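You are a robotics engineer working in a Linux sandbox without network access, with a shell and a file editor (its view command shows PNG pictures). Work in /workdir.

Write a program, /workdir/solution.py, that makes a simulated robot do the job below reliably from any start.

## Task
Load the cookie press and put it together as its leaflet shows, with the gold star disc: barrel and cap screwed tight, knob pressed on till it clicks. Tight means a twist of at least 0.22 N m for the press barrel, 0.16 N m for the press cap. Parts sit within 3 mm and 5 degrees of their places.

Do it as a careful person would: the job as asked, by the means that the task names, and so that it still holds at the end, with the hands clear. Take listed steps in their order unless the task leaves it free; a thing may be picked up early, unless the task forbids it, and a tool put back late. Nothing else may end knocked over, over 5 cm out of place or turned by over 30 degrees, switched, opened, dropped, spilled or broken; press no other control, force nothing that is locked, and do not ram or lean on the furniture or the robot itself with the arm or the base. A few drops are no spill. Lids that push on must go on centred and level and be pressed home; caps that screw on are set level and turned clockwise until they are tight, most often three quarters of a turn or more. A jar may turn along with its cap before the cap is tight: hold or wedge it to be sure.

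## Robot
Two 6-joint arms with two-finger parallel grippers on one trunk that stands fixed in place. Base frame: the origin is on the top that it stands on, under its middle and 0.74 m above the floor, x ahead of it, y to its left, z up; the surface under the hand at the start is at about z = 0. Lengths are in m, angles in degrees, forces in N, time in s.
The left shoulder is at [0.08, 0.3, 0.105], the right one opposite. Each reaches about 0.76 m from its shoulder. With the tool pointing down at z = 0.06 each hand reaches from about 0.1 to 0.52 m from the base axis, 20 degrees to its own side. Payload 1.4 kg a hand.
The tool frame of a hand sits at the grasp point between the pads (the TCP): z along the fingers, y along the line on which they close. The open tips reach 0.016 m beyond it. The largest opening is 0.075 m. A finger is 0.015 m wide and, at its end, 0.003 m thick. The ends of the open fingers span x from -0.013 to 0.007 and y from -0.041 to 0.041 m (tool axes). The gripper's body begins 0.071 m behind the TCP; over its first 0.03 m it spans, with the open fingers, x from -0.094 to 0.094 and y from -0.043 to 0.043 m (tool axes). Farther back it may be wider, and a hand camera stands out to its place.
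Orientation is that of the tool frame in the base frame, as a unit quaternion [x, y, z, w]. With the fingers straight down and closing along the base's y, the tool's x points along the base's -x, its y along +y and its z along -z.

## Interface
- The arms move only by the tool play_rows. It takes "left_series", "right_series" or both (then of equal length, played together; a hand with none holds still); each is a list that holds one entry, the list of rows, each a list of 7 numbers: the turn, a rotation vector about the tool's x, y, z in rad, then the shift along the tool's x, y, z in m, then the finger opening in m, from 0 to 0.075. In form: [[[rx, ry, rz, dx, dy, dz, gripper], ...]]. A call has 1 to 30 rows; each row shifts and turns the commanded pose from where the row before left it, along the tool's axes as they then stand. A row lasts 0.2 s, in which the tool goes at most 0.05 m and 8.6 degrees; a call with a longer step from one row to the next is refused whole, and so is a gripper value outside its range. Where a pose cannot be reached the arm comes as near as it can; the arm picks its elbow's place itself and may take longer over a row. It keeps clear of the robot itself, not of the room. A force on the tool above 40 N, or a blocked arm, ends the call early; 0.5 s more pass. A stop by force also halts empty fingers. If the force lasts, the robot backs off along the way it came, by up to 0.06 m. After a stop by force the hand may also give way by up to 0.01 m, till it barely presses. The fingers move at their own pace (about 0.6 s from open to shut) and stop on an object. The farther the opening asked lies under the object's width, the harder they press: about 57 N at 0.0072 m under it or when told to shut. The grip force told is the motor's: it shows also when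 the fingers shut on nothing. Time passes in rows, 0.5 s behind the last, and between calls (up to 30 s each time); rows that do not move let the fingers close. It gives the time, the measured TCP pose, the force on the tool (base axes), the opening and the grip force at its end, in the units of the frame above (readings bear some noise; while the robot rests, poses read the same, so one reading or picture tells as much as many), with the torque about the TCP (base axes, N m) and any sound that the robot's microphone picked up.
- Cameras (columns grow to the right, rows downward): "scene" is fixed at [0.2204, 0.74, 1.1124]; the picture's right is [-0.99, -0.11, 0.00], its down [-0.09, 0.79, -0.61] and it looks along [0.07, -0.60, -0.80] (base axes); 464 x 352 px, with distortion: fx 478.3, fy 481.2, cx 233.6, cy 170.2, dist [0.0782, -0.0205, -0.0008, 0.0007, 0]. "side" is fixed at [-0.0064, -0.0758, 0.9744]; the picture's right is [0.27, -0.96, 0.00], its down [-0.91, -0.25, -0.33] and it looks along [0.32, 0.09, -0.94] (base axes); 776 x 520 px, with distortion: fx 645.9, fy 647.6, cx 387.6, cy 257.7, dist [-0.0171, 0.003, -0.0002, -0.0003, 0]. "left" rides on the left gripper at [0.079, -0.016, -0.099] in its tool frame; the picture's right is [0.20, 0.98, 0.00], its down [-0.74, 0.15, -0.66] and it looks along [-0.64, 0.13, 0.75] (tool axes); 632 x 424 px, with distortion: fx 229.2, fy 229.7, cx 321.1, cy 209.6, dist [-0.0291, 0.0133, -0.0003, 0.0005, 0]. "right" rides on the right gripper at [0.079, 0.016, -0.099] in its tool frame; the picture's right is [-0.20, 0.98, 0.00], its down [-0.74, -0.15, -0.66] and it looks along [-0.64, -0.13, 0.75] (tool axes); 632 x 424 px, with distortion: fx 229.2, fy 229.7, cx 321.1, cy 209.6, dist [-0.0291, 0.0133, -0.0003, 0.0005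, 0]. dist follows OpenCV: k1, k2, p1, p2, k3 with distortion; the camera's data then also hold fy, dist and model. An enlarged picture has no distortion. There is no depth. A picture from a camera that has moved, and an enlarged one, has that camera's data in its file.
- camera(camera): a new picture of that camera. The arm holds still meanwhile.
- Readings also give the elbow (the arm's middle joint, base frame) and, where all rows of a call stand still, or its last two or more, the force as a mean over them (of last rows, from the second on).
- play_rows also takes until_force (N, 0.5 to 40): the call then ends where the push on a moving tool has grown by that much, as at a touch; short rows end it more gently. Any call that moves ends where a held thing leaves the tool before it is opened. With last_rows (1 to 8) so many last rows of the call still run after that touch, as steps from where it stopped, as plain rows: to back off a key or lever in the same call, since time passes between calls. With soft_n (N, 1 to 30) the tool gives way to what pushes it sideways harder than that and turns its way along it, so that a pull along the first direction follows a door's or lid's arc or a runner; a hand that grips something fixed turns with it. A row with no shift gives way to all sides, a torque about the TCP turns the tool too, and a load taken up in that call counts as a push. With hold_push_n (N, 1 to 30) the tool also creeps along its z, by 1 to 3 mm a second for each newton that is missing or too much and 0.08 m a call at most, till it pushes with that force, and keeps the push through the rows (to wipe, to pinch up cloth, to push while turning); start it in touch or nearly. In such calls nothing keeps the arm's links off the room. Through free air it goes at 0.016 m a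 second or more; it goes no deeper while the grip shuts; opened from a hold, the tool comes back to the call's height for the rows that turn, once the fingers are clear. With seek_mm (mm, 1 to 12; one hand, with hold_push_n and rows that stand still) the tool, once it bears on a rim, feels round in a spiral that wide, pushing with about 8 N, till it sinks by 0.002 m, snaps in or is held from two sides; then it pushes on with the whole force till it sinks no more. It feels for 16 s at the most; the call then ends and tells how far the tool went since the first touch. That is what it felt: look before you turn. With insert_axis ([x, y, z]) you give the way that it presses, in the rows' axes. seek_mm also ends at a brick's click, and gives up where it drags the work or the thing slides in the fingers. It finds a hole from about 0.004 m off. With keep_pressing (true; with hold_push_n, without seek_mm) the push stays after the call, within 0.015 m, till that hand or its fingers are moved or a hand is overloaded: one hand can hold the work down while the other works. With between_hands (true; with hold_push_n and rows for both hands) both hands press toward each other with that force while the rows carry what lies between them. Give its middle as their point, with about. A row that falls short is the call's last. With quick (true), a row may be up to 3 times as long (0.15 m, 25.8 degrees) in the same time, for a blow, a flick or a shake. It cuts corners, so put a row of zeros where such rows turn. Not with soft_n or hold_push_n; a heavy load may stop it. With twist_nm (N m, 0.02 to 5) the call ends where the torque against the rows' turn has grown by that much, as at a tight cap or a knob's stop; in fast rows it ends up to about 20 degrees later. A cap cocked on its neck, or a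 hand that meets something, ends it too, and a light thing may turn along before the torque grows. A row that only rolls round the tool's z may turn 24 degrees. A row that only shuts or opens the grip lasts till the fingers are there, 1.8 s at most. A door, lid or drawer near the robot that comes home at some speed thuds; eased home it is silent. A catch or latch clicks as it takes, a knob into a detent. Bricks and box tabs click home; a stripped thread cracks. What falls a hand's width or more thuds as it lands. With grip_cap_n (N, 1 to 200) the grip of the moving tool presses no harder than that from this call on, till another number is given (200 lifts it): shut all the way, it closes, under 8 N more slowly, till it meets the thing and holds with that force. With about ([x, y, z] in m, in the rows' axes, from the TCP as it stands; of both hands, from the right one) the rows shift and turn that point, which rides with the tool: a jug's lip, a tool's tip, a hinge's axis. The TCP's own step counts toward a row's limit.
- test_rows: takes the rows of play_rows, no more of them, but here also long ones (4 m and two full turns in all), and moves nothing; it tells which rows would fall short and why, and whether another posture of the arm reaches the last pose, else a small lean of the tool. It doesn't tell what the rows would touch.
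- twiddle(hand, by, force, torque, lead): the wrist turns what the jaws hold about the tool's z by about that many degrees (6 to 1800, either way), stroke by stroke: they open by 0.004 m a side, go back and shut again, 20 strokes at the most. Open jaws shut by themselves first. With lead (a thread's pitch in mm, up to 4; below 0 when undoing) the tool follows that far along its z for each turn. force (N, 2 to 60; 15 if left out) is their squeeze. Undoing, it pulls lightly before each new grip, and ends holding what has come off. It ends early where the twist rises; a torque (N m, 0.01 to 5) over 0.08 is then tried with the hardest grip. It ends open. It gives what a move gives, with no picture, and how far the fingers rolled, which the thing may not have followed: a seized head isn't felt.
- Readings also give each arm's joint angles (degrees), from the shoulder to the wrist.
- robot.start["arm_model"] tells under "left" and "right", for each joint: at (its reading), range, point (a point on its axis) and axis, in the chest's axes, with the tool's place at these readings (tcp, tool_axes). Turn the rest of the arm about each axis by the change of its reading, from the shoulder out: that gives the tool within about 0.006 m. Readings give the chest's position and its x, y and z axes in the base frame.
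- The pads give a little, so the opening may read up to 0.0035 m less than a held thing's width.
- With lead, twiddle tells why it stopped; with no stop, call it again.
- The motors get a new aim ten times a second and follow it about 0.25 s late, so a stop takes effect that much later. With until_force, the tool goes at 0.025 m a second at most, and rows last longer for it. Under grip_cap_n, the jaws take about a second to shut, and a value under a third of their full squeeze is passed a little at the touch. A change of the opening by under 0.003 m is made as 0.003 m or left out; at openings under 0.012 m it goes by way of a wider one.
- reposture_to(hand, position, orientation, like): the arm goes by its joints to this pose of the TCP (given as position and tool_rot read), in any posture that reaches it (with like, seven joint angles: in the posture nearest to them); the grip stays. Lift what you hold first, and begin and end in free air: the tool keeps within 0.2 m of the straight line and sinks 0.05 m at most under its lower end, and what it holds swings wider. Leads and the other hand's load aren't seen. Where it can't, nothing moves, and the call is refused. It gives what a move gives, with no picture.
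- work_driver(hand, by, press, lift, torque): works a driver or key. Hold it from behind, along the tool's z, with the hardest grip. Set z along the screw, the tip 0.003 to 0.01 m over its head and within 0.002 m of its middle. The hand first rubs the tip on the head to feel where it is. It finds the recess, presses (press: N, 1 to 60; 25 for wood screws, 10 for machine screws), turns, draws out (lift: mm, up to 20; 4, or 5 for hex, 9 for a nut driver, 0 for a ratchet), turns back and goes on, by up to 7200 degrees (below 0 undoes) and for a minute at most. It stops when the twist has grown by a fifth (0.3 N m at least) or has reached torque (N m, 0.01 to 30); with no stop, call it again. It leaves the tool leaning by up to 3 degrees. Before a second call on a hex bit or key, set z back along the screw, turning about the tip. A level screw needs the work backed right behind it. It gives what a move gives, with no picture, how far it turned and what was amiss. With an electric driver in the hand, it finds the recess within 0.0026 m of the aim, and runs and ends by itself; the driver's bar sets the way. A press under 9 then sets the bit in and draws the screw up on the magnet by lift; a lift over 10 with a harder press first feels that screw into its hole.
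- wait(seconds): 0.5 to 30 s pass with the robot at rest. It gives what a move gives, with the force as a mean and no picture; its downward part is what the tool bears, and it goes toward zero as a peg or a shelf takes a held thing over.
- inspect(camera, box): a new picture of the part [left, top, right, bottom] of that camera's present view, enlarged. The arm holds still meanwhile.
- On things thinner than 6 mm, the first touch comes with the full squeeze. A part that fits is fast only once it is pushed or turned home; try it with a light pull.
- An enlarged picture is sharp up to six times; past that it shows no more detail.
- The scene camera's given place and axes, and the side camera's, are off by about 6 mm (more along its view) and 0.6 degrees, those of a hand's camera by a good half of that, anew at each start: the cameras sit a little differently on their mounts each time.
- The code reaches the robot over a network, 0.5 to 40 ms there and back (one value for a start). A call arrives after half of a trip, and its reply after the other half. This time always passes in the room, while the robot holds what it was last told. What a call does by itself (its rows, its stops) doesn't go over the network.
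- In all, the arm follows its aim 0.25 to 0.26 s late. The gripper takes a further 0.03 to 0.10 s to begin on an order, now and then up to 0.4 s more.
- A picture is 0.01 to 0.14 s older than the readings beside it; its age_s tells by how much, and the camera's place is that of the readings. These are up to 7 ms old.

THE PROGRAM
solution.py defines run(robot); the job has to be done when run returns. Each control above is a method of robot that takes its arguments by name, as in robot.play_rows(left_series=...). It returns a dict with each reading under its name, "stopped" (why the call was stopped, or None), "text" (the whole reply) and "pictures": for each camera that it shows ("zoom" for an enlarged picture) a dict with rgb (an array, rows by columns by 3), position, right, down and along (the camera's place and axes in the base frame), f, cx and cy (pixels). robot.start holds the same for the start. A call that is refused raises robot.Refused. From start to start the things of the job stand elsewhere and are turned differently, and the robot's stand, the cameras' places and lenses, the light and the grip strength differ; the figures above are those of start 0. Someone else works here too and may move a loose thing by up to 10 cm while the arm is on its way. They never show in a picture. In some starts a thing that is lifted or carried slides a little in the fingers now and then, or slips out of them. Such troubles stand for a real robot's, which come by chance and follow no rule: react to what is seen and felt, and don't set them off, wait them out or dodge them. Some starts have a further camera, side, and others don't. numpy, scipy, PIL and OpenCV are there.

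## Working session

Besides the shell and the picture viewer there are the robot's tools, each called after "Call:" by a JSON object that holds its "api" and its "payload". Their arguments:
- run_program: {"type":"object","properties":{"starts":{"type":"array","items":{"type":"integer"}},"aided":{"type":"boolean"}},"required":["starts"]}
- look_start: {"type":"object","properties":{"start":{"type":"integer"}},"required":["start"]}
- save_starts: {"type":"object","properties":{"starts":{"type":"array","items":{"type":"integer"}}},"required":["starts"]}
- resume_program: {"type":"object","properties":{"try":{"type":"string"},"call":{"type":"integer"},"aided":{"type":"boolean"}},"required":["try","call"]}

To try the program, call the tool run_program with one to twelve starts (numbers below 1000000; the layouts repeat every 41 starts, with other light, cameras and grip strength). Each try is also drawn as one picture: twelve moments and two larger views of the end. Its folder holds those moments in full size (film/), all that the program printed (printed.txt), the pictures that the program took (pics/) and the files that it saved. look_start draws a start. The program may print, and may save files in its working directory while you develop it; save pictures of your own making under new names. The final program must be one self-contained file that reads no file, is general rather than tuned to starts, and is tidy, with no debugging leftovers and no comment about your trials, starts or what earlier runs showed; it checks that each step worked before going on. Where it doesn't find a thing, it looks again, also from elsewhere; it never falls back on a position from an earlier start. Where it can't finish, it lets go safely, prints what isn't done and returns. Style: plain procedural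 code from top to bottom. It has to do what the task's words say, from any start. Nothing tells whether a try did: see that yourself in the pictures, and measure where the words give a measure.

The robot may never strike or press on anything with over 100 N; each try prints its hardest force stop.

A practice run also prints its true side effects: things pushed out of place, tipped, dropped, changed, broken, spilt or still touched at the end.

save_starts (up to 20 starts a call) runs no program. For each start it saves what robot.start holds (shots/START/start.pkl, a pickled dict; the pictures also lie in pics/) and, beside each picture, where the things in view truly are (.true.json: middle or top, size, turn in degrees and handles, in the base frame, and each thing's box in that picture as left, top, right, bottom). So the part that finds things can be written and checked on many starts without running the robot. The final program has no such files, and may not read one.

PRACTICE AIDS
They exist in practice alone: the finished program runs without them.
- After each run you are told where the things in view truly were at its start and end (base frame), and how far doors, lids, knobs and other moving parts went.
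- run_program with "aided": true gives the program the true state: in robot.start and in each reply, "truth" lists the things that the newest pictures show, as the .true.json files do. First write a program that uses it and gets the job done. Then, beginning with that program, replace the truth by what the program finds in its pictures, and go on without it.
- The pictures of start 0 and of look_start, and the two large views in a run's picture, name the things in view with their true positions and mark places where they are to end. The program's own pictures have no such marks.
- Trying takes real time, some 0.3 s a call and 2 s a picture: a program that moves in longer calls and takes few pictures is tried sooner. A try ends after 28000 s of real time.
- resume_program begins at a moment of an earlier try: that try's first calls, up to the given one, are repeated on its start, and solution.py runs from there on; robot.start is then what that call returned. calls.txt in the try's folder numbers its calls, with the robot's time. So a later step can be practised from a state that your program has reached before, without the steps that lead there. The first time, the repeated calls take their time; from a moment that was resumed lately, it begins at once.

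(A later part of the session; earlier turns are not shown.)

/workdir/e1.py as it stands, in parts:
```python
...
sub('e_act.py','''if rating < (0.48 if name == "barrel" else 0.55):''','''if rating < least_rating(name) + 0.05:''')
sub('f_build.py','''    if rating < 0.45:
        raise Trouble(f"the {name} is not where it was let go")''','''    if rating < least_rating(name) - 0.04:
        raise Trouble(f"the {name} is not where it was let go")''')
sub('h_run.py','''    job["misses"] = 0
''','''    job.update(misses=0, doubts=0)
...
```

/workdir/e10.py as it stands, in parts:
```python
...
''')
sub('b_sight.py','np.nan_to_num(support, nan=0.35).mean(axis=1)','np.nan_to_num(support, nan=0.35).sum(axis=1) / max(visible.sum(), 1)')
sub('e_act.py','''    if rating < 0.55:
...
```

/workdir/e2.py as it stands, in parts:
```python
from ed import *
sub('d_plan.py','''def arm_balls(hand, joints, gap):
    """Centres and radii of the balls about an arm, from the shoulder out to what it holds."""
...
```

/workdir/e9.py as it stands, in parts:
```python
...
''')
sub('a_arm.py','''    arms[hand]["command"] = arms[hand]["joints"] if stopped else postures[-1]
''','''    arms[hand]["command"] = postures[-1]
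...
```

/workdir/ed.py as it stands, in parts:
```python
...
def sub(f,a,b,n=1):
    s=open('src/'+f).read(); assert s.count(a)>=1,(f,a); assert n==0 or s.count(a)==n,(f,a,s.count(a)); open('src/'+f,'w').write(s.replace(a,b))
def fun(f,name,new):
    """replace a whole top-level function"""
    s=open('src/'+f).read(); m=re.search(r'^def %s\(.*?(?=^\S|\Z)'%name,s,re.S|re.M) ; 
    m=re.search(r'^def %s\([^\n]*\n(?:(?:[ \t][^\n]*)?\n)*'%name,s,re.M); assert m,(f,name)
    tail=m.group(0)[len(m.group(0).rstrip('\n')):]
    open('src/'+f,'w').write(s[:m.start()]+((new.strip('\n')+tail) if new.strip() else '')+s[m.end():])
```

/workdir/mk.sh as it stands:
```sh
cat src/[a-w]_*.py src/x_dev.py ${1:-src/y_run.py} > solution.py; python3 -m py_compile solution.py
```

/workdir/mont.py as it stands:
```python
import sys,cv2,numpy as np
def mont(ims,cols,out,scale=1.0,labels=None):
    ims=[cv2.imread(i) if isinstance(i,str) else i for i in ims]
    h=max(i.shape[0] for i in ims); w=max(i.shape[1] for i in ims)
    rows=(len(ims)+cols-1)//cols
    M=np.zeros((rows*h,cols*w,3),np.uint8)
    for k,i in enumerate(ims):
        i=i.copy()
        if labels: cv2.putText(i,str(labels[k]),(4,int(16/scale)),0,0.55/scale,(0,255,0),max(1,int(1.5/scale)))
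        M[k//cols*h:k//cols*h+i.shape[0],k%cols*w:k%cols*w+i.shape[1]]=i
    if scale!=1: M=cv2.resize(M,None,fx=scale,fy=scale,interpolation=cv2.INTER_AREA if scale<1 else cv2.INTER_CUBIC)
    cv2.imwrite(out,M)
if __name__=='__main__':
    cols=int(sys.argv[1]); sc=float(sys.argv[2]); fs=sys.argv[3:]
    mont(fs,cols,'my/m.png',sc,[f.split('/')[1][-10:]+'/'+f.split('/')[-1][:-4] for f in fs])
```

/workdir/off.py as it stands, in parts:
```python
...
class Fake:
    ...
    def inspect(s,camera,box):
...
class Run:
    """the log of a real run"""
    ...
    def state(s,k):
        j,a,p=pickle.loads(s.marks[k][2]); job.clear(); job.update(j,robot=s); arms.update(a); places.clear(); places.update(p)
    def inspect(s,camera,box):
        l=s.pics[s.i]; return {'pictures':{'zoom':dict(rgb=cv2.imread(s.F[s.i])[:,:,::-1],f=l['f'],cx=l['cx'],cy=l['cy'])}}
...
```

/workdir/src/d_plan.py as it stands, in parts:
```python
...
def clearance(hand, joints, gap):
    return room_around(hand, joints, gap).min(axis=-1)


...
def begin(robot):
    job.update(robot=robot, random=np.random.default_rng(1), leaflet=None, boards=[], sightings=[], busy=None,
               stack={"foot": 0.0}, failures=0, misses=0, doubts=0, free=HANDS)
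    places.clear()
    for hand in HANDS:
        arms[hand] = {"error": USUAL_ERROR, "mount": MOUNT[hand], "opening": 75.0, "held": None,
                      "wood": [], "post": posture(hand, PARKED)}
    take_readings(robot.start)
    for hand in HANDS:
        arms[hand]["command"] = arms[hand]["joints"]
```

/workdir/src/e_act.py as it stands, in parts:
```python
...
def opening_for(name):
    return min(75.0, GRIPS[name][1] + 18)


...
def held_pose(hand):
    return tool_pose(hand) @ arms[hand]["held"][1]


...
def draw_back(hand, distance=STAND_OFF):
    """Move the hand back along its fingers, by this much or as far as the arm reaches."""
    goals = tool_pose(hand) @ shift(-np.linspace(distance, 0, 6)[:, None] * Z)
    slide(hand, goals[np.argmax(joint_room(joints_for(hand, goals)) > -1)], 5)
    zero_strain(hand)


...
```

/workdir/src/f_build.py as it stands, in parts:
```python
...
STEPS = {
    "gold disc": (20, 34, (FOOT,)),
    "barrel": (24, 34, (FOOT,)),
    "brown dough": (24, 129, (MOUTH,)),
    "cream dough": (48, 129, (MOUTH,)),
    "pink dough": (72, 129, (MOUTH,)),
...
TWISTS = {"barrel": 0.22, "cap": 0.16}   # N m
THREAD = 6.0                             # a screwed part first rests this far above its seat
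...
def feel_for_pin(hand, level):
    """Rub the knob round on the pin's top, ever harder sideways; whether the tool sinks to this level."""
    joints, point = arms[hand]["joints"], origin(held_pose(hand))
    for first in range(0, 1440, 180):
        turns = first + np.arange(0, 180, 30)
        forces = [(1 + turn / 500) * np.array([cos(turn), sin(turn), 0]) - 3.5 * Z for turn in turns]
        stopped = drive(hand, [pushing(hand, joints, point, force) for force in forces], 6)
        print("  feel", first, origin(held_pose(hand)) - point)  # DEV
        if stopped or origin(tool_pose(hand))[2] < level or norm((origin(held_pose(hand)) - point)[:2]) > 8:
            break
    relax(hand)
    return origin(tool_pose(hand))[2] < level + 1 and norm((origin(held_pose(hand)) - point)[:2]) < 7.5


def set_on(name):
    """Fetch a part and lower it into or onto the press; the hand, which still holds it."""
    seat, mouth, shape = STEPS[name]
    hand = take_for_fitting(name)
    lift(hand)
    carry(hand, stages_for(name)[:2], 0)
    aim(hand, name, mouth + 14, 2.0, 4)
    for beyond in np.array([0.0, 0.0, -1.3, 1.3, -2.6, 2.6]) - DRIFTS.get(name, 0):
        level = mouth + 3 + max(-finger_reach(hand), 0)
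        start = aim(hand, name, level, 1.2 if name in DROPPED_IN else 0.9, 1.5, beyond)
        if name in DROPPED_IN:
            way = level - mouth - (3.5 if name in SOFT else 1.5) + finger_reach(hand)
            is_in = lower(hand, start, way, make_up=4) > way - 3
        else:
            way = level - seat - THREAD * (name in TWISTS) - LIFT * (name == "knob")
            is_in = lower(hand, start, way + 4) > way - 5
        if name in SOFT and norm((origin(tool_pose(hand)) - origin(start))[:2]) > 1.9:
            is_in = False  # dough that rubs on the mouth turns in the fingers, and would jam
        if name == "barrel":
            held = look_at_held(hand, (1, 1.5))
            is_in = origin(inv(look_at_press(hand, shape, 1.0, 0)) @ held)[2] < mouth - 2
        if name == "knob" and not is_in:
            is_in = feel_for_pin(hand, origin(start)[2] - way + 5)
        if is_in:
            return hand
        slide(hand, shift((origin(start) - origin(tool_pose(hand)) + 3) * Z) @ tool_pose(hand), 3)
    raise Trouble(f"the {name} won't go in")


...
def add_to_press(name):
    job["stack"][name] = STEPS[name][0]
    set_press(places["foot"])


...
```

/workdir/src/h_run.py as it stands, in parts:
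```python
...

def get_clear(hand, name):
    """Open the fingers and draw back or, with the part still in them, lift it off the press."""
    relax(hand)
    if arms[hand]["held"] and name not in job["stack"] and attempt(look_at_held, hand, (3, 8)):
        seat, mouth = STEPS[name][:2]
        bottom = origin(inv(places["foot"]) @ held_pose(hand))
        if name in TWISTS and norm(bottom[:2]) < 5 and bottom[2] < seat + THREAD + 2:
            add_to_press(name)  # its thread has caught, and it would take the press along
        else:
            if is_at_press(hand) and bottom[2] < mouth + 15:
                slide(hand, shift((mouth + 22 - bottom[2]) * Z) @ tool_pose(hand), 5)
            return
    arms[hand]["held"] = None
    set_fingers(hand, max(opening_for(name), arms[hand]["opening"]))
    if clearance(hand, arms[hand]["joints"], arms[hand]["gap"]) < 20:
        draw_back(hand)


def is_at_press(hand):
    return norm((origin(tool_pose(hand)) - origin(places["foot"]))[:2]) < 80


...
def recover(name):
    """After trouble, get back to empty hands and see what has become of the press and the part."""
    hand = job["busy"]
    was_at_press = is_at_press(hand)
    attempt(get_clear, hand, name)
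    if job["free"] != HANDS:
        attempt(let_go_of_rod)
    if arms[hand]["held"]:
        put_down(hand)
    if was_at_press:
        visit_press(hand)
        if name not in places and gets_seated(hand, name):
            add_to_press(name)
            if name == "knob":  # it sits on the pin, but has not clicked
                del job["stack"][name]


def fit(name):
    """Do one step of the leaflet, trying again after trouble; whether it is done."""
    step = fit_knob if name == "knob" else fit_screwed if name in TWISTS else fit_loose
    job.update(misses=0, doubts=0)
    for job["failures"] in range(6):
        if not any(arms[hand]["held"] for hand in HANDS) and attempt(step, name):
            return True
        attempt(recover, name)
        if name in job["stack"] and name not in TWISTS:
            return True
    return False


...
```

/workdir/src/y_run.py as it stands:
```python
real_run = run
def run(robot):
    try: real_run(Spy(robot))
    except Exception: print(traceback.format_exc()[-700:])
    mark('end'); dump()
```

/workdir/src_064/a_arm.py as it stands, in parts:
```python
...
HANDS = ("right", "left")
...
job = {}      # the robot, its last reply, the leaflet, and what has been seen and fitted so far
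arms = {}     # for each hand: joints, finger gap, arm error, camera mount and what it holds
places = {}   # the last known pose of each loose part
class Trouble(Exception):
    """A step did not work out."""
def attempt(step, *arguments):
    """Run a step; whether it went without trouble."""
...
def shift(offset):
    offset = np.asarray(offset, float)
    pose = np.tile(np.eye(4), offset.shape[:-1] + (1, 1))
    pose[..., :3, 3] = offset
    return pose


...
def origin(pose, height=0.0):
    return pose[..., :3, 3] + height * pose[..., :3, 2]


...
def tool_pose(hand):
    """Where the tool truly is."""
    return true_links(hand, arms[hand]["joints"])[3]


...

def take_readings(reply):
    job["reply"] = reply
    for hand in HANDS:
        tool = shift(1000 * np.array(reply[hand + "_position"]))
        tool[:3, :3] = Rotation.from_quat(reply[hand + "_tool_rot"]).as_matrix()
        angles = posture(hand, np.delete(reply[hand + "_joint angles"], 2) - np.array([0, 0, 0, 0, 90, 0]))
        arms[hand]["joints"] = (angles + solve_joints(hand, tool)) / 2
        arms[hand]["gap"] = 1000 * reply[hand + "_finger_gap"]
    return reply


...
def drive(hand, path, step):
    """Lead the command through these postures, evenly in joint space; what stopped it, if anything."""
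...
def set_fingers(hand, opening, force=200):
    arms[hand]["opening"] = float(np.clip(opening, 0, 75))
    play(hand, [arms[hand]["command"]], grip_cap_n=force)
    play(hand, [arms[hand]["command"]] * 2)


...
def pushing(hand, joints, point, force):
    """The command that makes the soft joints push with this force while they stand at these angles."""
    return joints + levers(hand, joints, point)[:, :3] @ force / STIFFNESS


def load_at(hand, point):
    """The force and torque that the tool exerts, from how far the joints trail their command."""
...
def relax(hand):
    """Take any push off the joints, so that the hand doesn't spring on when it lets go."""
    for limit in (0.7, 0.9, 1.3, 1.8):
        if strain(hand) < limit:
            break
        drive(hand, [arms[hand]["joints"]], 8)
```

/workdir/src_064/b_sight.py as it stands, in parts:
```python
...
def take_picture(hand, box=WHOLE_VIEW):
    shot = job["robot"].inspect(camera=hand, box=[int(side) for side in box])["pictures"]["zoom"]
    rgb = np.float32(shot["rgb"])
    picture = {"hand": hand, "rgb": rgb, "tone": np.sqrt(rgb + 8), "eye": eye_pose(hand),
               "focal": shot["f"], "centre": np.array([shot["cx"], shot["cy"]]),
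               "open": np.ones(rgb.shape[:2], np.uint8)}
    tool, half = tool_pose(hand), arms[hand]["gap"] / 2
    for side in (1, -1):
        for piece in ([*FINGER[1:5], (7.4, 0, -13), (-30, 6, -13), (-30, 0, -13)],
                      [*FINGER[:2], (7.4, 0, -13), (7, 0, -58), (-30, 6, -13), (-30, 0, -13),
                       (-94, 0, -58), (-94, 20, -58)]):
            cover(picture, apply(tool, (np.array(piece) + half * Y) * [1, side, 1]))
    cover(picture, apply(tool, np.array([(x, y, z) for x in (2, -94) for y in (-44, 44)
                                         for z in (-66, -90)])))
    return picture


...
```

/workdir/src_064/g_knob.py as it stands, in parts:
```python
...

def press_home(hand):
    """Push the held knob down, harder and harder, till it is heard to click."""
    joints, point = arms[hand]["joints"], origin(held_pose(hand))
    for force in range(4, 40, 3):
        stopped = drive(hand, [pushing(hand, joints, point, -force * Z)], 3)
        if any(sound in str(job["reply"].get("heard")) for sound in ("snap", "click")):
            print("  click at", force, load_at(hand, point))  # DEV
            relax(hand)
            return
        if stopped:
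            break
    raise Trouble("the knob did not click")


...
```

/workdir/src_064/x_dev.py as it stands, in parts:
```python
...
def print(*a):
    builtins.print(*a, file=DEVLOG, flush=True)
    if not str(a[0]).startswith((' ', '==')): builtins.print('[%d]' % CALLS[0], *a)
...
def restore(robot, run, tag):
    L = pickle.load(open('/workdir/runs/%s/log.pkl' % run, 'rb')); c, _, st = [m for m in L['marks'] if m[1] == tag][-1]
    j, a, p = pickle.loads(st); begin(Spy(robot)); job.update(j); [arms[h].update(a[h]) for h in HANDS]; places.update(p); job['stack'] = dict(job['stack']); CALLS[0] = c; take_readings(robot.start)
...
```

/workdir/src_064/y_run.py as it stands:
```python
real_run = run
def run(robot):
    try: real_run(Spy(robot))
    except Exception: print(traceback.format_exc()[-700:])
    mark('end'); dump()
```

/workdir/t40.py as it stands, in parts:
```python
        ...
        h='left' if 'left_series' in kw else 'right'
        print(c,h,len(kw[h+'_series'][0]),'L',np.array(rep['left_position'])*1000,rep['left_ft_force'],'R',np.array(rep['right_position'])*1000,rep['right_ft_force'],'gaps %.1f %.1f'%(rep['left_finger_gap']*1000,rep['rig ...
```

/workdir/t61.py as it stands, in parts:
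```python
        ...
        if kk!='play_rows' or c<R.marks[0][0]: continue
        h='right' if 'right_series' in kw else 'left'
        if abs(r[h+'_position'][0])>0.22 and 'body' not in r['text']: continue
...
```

View /workdir/runs/065_start104/film.png

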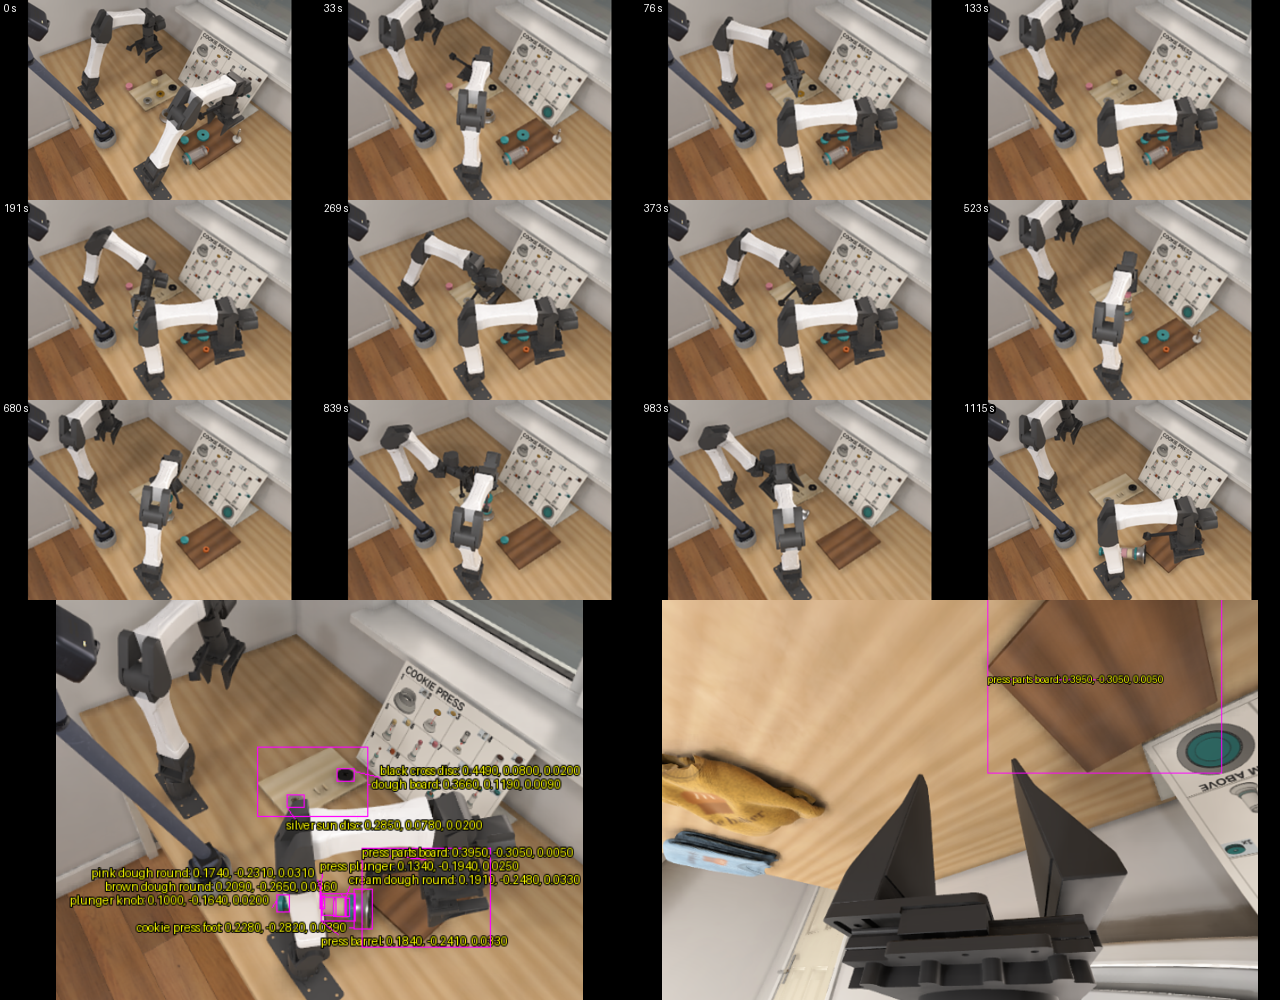

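```bash
cd /workdir; cat > t63.py <<'EOF'
from off import *
def show(d,a=None):
    R=Run(d); R.state([m[1] for m in R.marks].index('collar'))
    snap=[c for c,k,kw,r in R.plays if 'snap' in str(r.get('heard'))]
    print(d,snap)
    for c,k,kw,r in R.plays:
        if snap and snap[0]-4<=c<=snap[0]+(a or 1):
            take_readings(r); print('  ',c,'R' if 'right_series' in kw else 'L',origin(tool_pose('right')).round(1),r['right_ft_force'],'L',origin(tool_pose('left')).round(1),r['left_ft_force'],r.get('heard'))
show('065_start104',14); show('065_start63')
EOF
python3 t63.py; grep -h "click at" runs/0[4-6]*/dev.txt | awk '{print $3}' | sort -n | uniq -c; grep -c "heard: snap" runs/06[45]*/dev.txt; grep -h "heard" runs/0[4-6]*/dev.txt | sed 's/.*heard: //' | sort | uniq -c
```

```text
065_start104 [857]
   854 R [316.9 -48.1 215.3] [0.6, -0.8, 2.5] L [316.6 -37.2 156.4] [-0.7, -0.1, -0.2] None
   855 R [317.6 -49.4 210.1] [3.7, 2.5, 4.4] L [316.6 -37.1 156.2] [-1.2, 0.3, -0.4] None
   856 R [317.  -48.8 209.3] [3.5, 0.7, 5.2] L [316.5 -37.1 155.8] [-1.0, -0.6, -0.9] None
   857 R [317.  -48.3 210.4] [1.2, 0.0, 4.3] L [317.1 -37.6 158.5] [0.9, 0.7, -0.5] snap
   858 R [317.  -48.  207.4] [0.9, 0.4, 3.1] L [317.1 -37.1 156.2] [-0.3, -0.4, 0.3] None
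   859 R [316.9 -48.  206.6] [-0.3, -0.3, 5.4] L [317.2 -37.1 156.2] [-0.2, -1.0, 0.0] None
   860 R [318.1 -48.4 204.8] [-0.6, -0.3, 8.5] L [318.1 -37.1 156.2] [-0.3, -1.8, 0.2] None
   861 R [316.7 -48.4 204.2] [0.8, -0.2, 9.8] L [317.9 -37.1 156.2] [0.4, -1.0, 0.3] None
   862 R [316.9 -49.4 203.4] [0.9, 0.7, 15.4] L [317.9 -37.2 156.1] [0.7, -1.5, 0.1] None
   863 R [316.6 -49.9 202.8] [0.5, 0.6, 17.7] L [318.1 -37.2 155.8] [1.2, -3.8, -0.3] None
   864 R [315.5 -50.1 200.4] [-0.4, -0.4, 18.1] L [318.1 -37.2 155.7] [1.0, -2.1, -0.1] None
   865 R [316.5 -50.5 196.6] [1.1, 1.0, 20.1] L [318.2 -37.2 155.7] [1.1, -2.5, -1.0] None
   866 R [315.8 -49.7 196.2] [-0.2, -1.4, 19.8] L [318.2 -37.2 155.7] [0.7, -2.2, 0.4] None
   867 R [316.  -50.5 195.6] [1.7, 1.3, 25.7] L [317.9 -37.4 155.7] [0.8, -1.5, 0.1] None
   868 R [315.6 -50.4 195.3] [0.5, 1.6, 27.3] L [317.9 -37.4 155.7] [-0.1, 0.2, -1.3] None
   869 R [315.8 -51.1 194.6] [-0.9, 0.9, 29.1] L [318.2 -37.2 155.7] [0.2, -1.2, -1.0] None
   870 R [317.2 -46.8 205.9] [0.6, -0.7, 6.0] L [318.2 -37.2 155.8] [-0.1, 0.3, 0.7] None
   871 R [317.1 -46.5 206.5] [1.2, -0.7, 0.7] L [318.1 -37.3 155.8] [0.0, -1.0, 1.3] None
065_start63 [896]
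   892 R [323.8 -52.4 210.6] [-1.3, -0.3, 7.3] L [324.5 -40.2 155.3] [0.6, 0.1, 0.5] None
   893 R [324.3 -53.8 209.5] [-0.7, 0.0, 12.3] L [324.5 -40.2 155.3] [-0.8, -0.4, 0.2] None
   894 R [323.3 -54.1 209.1] [-0.3, -0.6, 13.8] L [324.5 -40.2 155.3] [-1.1, 0.3, 0.6] None
   895 R [322.8 -53.9 208.2] [-0.1, -0.4, 16.5] L [324.5 -40.2 155.2] [-0.9, 0.4, 0.0] None
   896 R [323.  -54.5 205.4] [-0.8, 1.4, 17.2] L [324.5 -40.2 155.2] [-0.3, 0.1, 0.0] snap
   897 R [323.8 -51.6 210.9] [-3.7, -2.4, -2.2] L [324.5 -40.3 155.5] [-0.3, 0.3, 0.5] None
      1 16
     15 19
     16 22
      7 25
      1 28
runs/064_start41/dev.txt:1
runs/064_start52/dev.txt:1
runs/064_start59/dev.txt:1
runs/064_start60/dev.txt:1
runs/064_start63/dev.txt:0
runs/064_start68/dev.txt:1
runs/065_start104/dev.txt:1
runs/065_start107/dev.txt:1
runs/065_start109/dev.txt:1
runs/065_start63/dev.txt:1
runs/065_start93/dev.txt:1
runs/065_start98/dev.txt:1
     41 snap
     31 thud
```

```bash
cd /workdir; cat > e3.py <<'EOF'
from ed import *
sub('a_arm.py','''def take_readings(reply):
    job["reply"] = reply
''','''def listen(reply):
    job["clicked"] |= any(sound in str(reply.get("heard")) for sound in ("snap", "click"))
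    return reply


def take_readings(reply):
    job["reply"] = listen(reply)
''')
sub('b_sight.py','''    shot = job["robot"].inspect(camera=hand, box=[int(side) for side in box])["pictures"]["zoom"]
''','''    shot = listen(job["robot"].inspect(camera=hand, box=[int(side) for side in box]))["pictures"]["zoom"]
''')
sub('d_plan.py','doubts=0, free','doubts=0, clicked=False, free')
sub('h_run.py','job.update(misses=0, doubts=0)','job.update(misses=0, doubts=0, clicked=False)')
sub('f_build.py','''        if stopped or origin(tool_pose(hand))[2] < level or norm((origin(held_pose(hand)) - point)[:2]) > 8:
            break
''','''        aside = norm((origin(held_pose(hand)) - point)[:2])
        if stopped or job["clicked"] or origin(tool_pose(hand))[2] < level or aside > 8:
            break
''')
sub('f_build.py','''        if name == "knob" and not is_in:
            is_in = feel_for_pin(hand, origin(start)[2] - way + 5)
''','''        if name == "knob":
            is_in = is_in or job["clicked"] or feel_for_pin(hand, origin(start)[2] - way + 5) or job["clicked"]
''')
fun('g_knob.py','press_home','''
def press_home(hand):
    """Push the held knob down, harder and harder, till it is heard to click.
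    Without that sound it is lifted off again, unless it turns out to be fast."""
    joints, point = arms[hand]["joints"], origin(held_pose(hand))
    for force in range(4, 40, 3):
        if job["clicked"] or drive(hand, [pushing(hand, joints, point, -force * Z)], 3):
            break
    print("  click at", force - 3, job["clicked"], load_at(hand, point))  # DEV
    relax(hand)
    if not job["clicked"] and comes_off(hand, 24):
        raise Trouble("the knob did not click")
''')
sub('f_build.py','''def set_on(name):''','''def comes_off(hand, height):
    """Lift the held part by this much; if something holds it back, return to where it was."""
    joints = arms[hand]["joints"]
    if attempt(slide, hand, shift(height * Z) @ tool_pose(hand), 4):
        return True
    drive(hand, [joints], 5)
    return False


def set_on(name):''')
fun('h_run.py','get_clear','''
def get_clear(hand, name):
    """Open the fingers and draw back or, with the part still in them, lift it off the press."""
    relax(hand)
    if name == "knob" and job["clicked"]:
        add_to_press(name)
    if arms[hand]["held"] and name not in job["stack"] and attempt(look_at_held, hand, (3, 8)):
        seat, mouth = STEPS[name][:2]
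        bottom = origin(inv(places["foot"]) @ held_pose(hand))
        if name in TWISTS and norm(bottom[:2]) < 5 and bottom[2] < seat + THREAD + 2:
            add_to_press(name)  # its thread has caught, and it would take the press along
        elif not is_at_press(hand) or bottom[2] > mouth + 15 or comes_off(hand, mouth + 22 - bottom[2]):
            return
    arms[hand]["held"] = None
    set_fingers(hand, max(opening_for(name), arms[hand]["opening"]))
    if clearance(hand, arms[hand]["joints"], arms[hand]["gap"]) < 20:
        draw_back(hand)
''')
EOF
python3 e3.py; sh mk.sh; cat src/x_exp.py x_exp.py 2>/dev/null | head -40; python3 - <<'EOF'
import sys; sys.path.insert(0,'/workdir')
from off import *
R=Run('065_start104'); R.state([m[1] for m in R.marks].index('collar')); job['clicked']=False
for c,k,kw,r in R.plays:
    if 870<=c<=880:
        take_readings(r); print('  ',c,'R' if 'right_series' in kw else 'L',origin(tool_pose('right')).round(1),r['right_ft_force'],'L',origin(tool_pose('left')).round(1),r['left_ft_force'])
EOF
sed -n '850,860p' runs/065_start104/calls.txt | cut -c1-120
```

```text
def run(robot):
    try:
        restore(robot, '044_start27', 'barrel')
        global grip, play
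        grip = lambda hand, name: None
        L = []; real = play; F = []
        def play(hand, postures, **kw):
            t = job['reply']['time']; s = real(hand, postures, **kw); r = job['reply']; F.append(r[hand + '_grasp_force'])
            L.append('%.1f/%.1f%s(%.1f)' % (arms[hand]['gap'], F[-1], '!' * bool(s), r['time'] - t)); return s
        def still(o, rows=1, **kw):
            arms[hand]['opening'] = float(o); play(hand, [arms[hand]['command']] * rows, **kw)
        def moving(o, rows=2, **kw):
            arms[hand]['opening'] = float(o); c = arms[hand]['command']
            play(hand, [c + np.array([0, 0, 0, 0, 0, 0.3]) * (k % 2 == 0) + np.array([0.08, 0, 0, 0, 0, 0]) * (k % 2 == 0) for k in range(rows)], **kw)
        def A(w): still(w + 2.6, grip_cap_n=200); still(w - 1.0); still(w - 1.0, 2); moving(w - 1.0); moving(w - 1.0)
        def B(w): still(w + 2.1, grip_cap_n=200); still(w - 1.5); still(w - 1.5, 2); moving(w - 1.5); moving(w - 1.5)
        def C(w): still(w - 1.0, grip_cap_n=200); still(w - 1.0, 2); moving(w - 1.0); moving(w - 1.0)
        for name, close in zip(SOFT, (A, B, C)):
            hand, pose, grasp = plan_fitting(name)
            take(name, hand, pose, grasp)
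            w = 38.6; W = []; G = []; rows = []; events = []
            for k in range(60):
                L.clear(); close(w); f = np.mean(F[-3:]); g = arms[hand]['gap']; est = g + f / 0.8
                print('  >', name[:2], k, 'w %.1f est %.1f' % (w, est), ' '.join(L)); G.append(g - w); W.append(f)
                if est < w - 0.8 or f < 0.2 and g < w - 0.6: events.append((k, round(w - est, 1))); w = est if f > 0.3 else g - 0.3
                elif f > 0.4: w += 0.3 * (est - w)
                still(57, grip_cap_n=200)
                if w < 31: break
            builtins.print(name, close.__name__, 'closings', k + 1, 'w %.1f' % w, 'gap-w', np.percentile(G, [0, 10, 50, 90, 100]), 'force', np.percentile(W, [0, 10, 50, 90, 100]), 'events', [(a, float(b)) for a, b in events])
            set_fingers(hand, 57); draw_back(hand)
    except Exception: builtins.print(traceback.format_exc()[-900:])
   870 R [317.2 -46.8 205.9] [0.6, -0.7, 6.0] L [318.2 -37.2 155.8] [-0.1, 0.3, 0.7]
   871 R [317.1 -46.5 206.5] [1.2, -0.7, 0.7] L [318.1 -37.3 155.8] [0.0, -1.0, 1.3]
   873 R [319.3 -47.7 219.3] [-1.6, 0.0, -13.0] L [318.  -39.4 166.5] [0.2, -1.3, 1.6]
   874 R [319.2 -47.5 217. ] [0.1, 0.5, -0.2] L [318.  -39.3 165.6] [0.7, -1.3, -0.2]
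   875 L [319.5 -47.9 216.4] [1.6, 0.4, 1.2] L [318.8 -39.8 165.2] [-1.4, -0.4, -0.3]
   876 L [318.4 -50.3 215.6] [-0.5, -1.2, -0.8] L [319.2 -39.7 165. ] [0.5, -0.6, 0.8]
   877 L [318.4 -50.3 215.6] [0.5, -0.3, -0.5] L [319.2 -39.7 165. ] [-1.1, -0.8, 0.3]
   878 L [318.4 -50.4 215.5] [0.0, -0.8, 0.0] L [307.3   2.7 162.7] [1.4, -0.9, -0.3]
   879 R [207.2  12.3 154.7] [-1.8, 4.8, 15.0] L [307.4   2.7 162.5] [0.4, -1.3, 0.0]
   880 R [206.5  20.1 163.9] [-2.0, -2.5, -0.2] L [307.4   2.8 162.5] [0.5, -0.8, 0.6]
850 883.7 s play_rows
851 884.5 s play_rows
852 884.5 s inspect
853 884.7 s inspect
854 886.1 s play_rows
855 887.2 s play_rows
856 888.3 s play_rows
857 889.0 s play_rows
858 890.6 s play_rows
859 892.1 s play_rows
860 893.6 s play_rows
```

```bash
cd /workdir; cat > x_exp.py <<'EOF'
def run(robot):
    try:
        restore(robot, '065_start104', 'collar')
        print(fit('knob'))
        for hand in sorted(HANDS, key=lambda hand: hand != job["busy"]):
            attempt(park, hand)
    except Exception: builtins.print(traceback.format_exc()[-900:])
EOF
sh mk.sh x_exp.py
```

```text
(no output)
```

Call:
{"api": "resume_program", "payload": {"try": "065_start104", "call": 771}}

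```text
start 104: the program ran to its end; ended at 921 s after 104 calls; force stops 0; side effects: none; picture: runs/066_start104/film.png
truly, at the start (base frame, m): cookie press foot middle [0.315, -0.059, 0.017], turned 109.0 degrees; gold star disc middle [0.367, 0.079, 0.02], turned -89.0 degrees; brown dough round middle [0.455, 0.222, 0.017], turned 108.0 degrees; cream dough round middle [0.389, 0.166, 0.022], turned -16.0 degrees; pink dough round middle [0.261, 0.229, 0.012], turned 14.0 degrees; press plunger middle [0.493, -0.356, 0.052], turned 115.0 degrees; orange stop collar middle [0.34, -0.317, 0.017], turned -5.0 degrees; press barrel middle [0.274, -0.317, 0.034], turned 86.0 degrees; press cap middle [0.379, -0.252, 0.018], turned -91.0 degrees; plunger knob middle [0.287, -0.23, 0.025], turned 133.0 degrees; press parts board middle [0.383, -0.287, 0.005], turned -91.0 degrees; dough board middle [0.366, 0.119, 0.009], turned -89.0 degrees; black cross disc middle [0.449, 0.08, 0.02], turned -89.0 degrees; silver sun disc middle [0.285, 0.078, 0.02], turned -89.0 degrees; cookie press leaflet middle [0.624, -0.078, 0.133], turned -89.0 degrees
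truly, at the end (base frame, m): cookie press foot middle [0.316, -0.043, 0.017], turned 46.0 degrees; gold star disc middle [0.316, -0.044, 0.022], turned -170.0 degrees; brown dough round middle [0.315, -0.043, 0.036], turned -19.0 degrees; cream dough round middle [0.315, -0.043, 0.06], turned -86.0 degrees; pink dough round middle [0.316, -0.043, 0.084], turned -21.0 degrees; press plunger middle [0.316, -0.043, 0.137], turned 153.0 degrees; orange stop collar middle [0.316, -0.043, 0.142], turned 41.0 degrees; press barrel middle [0.316, -0.043, 0.076], turned 160.0 degrees; press cap middle [0.316, -0.043, 0.127], turned 94.0 degrees; plunger knob middle [0.316, -0.043, 0.183], turned 144.0 degrees; press parts board middle [0.383, -0.287, 0.005], turned -91.0 degrees; dough board middle [0.366, 0.119, 0.009], turned -89.0 degrees; silver sun disc middle [0.285, 0.078, 0.02], turned -89.0 degrees; black cross disc middle [0.449, 0.08, 0.02], turned -89.0 degrees
[872] True
```

```bash
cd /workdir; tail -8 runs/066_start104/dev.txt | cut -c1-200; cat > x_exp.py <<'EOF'
def run(robot):
    global listen
    try:
        restore(robot, '065_start104', 'collar')
        listen = lambda reply: reply
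        print(fit('knob'))
        for hand in sorted(HANDS, key=lambda hand: hand != job["busy"]):
            attempt(park, hand)
    except Exception: builtins.print(traceback.format_exc()[-900:])
EOF
sh mk.sh x_exp.py
```

```text
  press cap 0.61 [316.86 -41.97  -1.18] [ 0.17 -0.24]
  aim 201.0 [-0.3  -0.24  0.55] 0.07
  lower 18.0 [ -0.59  -0.79 -11.57] [ 0.26  1.18 -2.18  0.02 -0.04 -0.01] 0.0
  [855] None | heard: snap
  click at 19 True [ -0.23   0.29 -17.7   -0.03  -0.02  -0.01]
  lower 19.0 [  0.17   0.29 -16.45] [ 0.24  0.25 -1.66  0.05 -0.06 -0.01] 0.0
  height knob [315.32 -46.09  -0.08] rest 0.50 0.31 [0. 0.] part 0.83 0.11 [0. 0.]
True
```

Call:
{"api": "resume_program", "payload": {"try": "065_start104", "call": 771}}

```text
start 104: the program ran to its end; ended at 939 s after 117 calls; force stops 0; side effects: none; picture: runs/067_start104/film.png
truly, at the start (base frame, m): cookie press foot middle [0.315, -0.059, 0.017], turned 109.0 degrees; gold star disc middle [0.367, 0.079, 0.02], turned -89.0 degrees; brown dough round middle [0.455, 0.222, 0.017], turned 108.0 degrees; cream dough round middle [0.389, 0.166, 0.022], turned -16.0 degrees; pink dough round middle [0.261, 0.229, 0.012], turned 14.0 degrees; press plunger middle [0.493, -0.356, 0.052], turned 115.0 degrees; orange stop collar middle [0.34, -0.317, 0.017], turned -5.0 degrees; press barrel middle [0.274, -0.317, 0.034], turned 86.0 degrees; press cap middle [0.379, -0.252, 0.018], turned -91.0 degrees; plunger knob middle [0.287, -0.23, 0.025], turned 133.0 degrees; press parts board middle [0.383, -0.287, 0.005], turned -91.0 degrees; dough board middle [0.366, 0.119, 0.009], turned -89.0 degrees; black cross disc middle [0.449, 0.08, 0.02], turned -89.0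 degrees; silver sun disc middle [0.285, 0.078, 0.02], turned -89.0 degrees; cookie press leaflet middle [0.624, -0.078, 0.133], turned -89.0 degrees
truly, at the end (base frame, m): cookie press foot middle [0.312, -0.047, 0.017], turned 47.0 degrees; brown dough round middle [0.311, -0.047, 0.036], turned -18.0 degrees; cream dough round middle [0.313, -0.046, 0.06], turned -84.0 degrees; pink dough round middle [0.311, -0.046, 0.084], turned -18.0 degrees; press plunger middle [0.312, -0.047, 0.137], turned 151.0 degrees; orange stop collar middle [0.312, -0.047, 0.142], turned 15.0 degrees; press barrel middle [0.312, -0.047, 0.076], turned 161.0 degrees; press cap middle [0.312, -0.047, 0.127], turned 94.0 degrees; plunger knob middle [0.312, -0.047, 0.183], turned 144.0 degrees; press parts board middle [0.383, -0.287, 0.005], turned -91.0 degrees; dough board middle [0.366, 0.119, 0.009], turned -89.0 degrees; silver sun disc middle [0.285, 0.078, 0.02], turned -89.0 degrees; black cross disc middle [0.449, 0.08, 0.02], turned -89.0 degrees
[870] trouble: the right hand did not get there: it met something
[886] True
```

```bash
cd /workdir; sh mk.sh
```

```text
(no output)
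```

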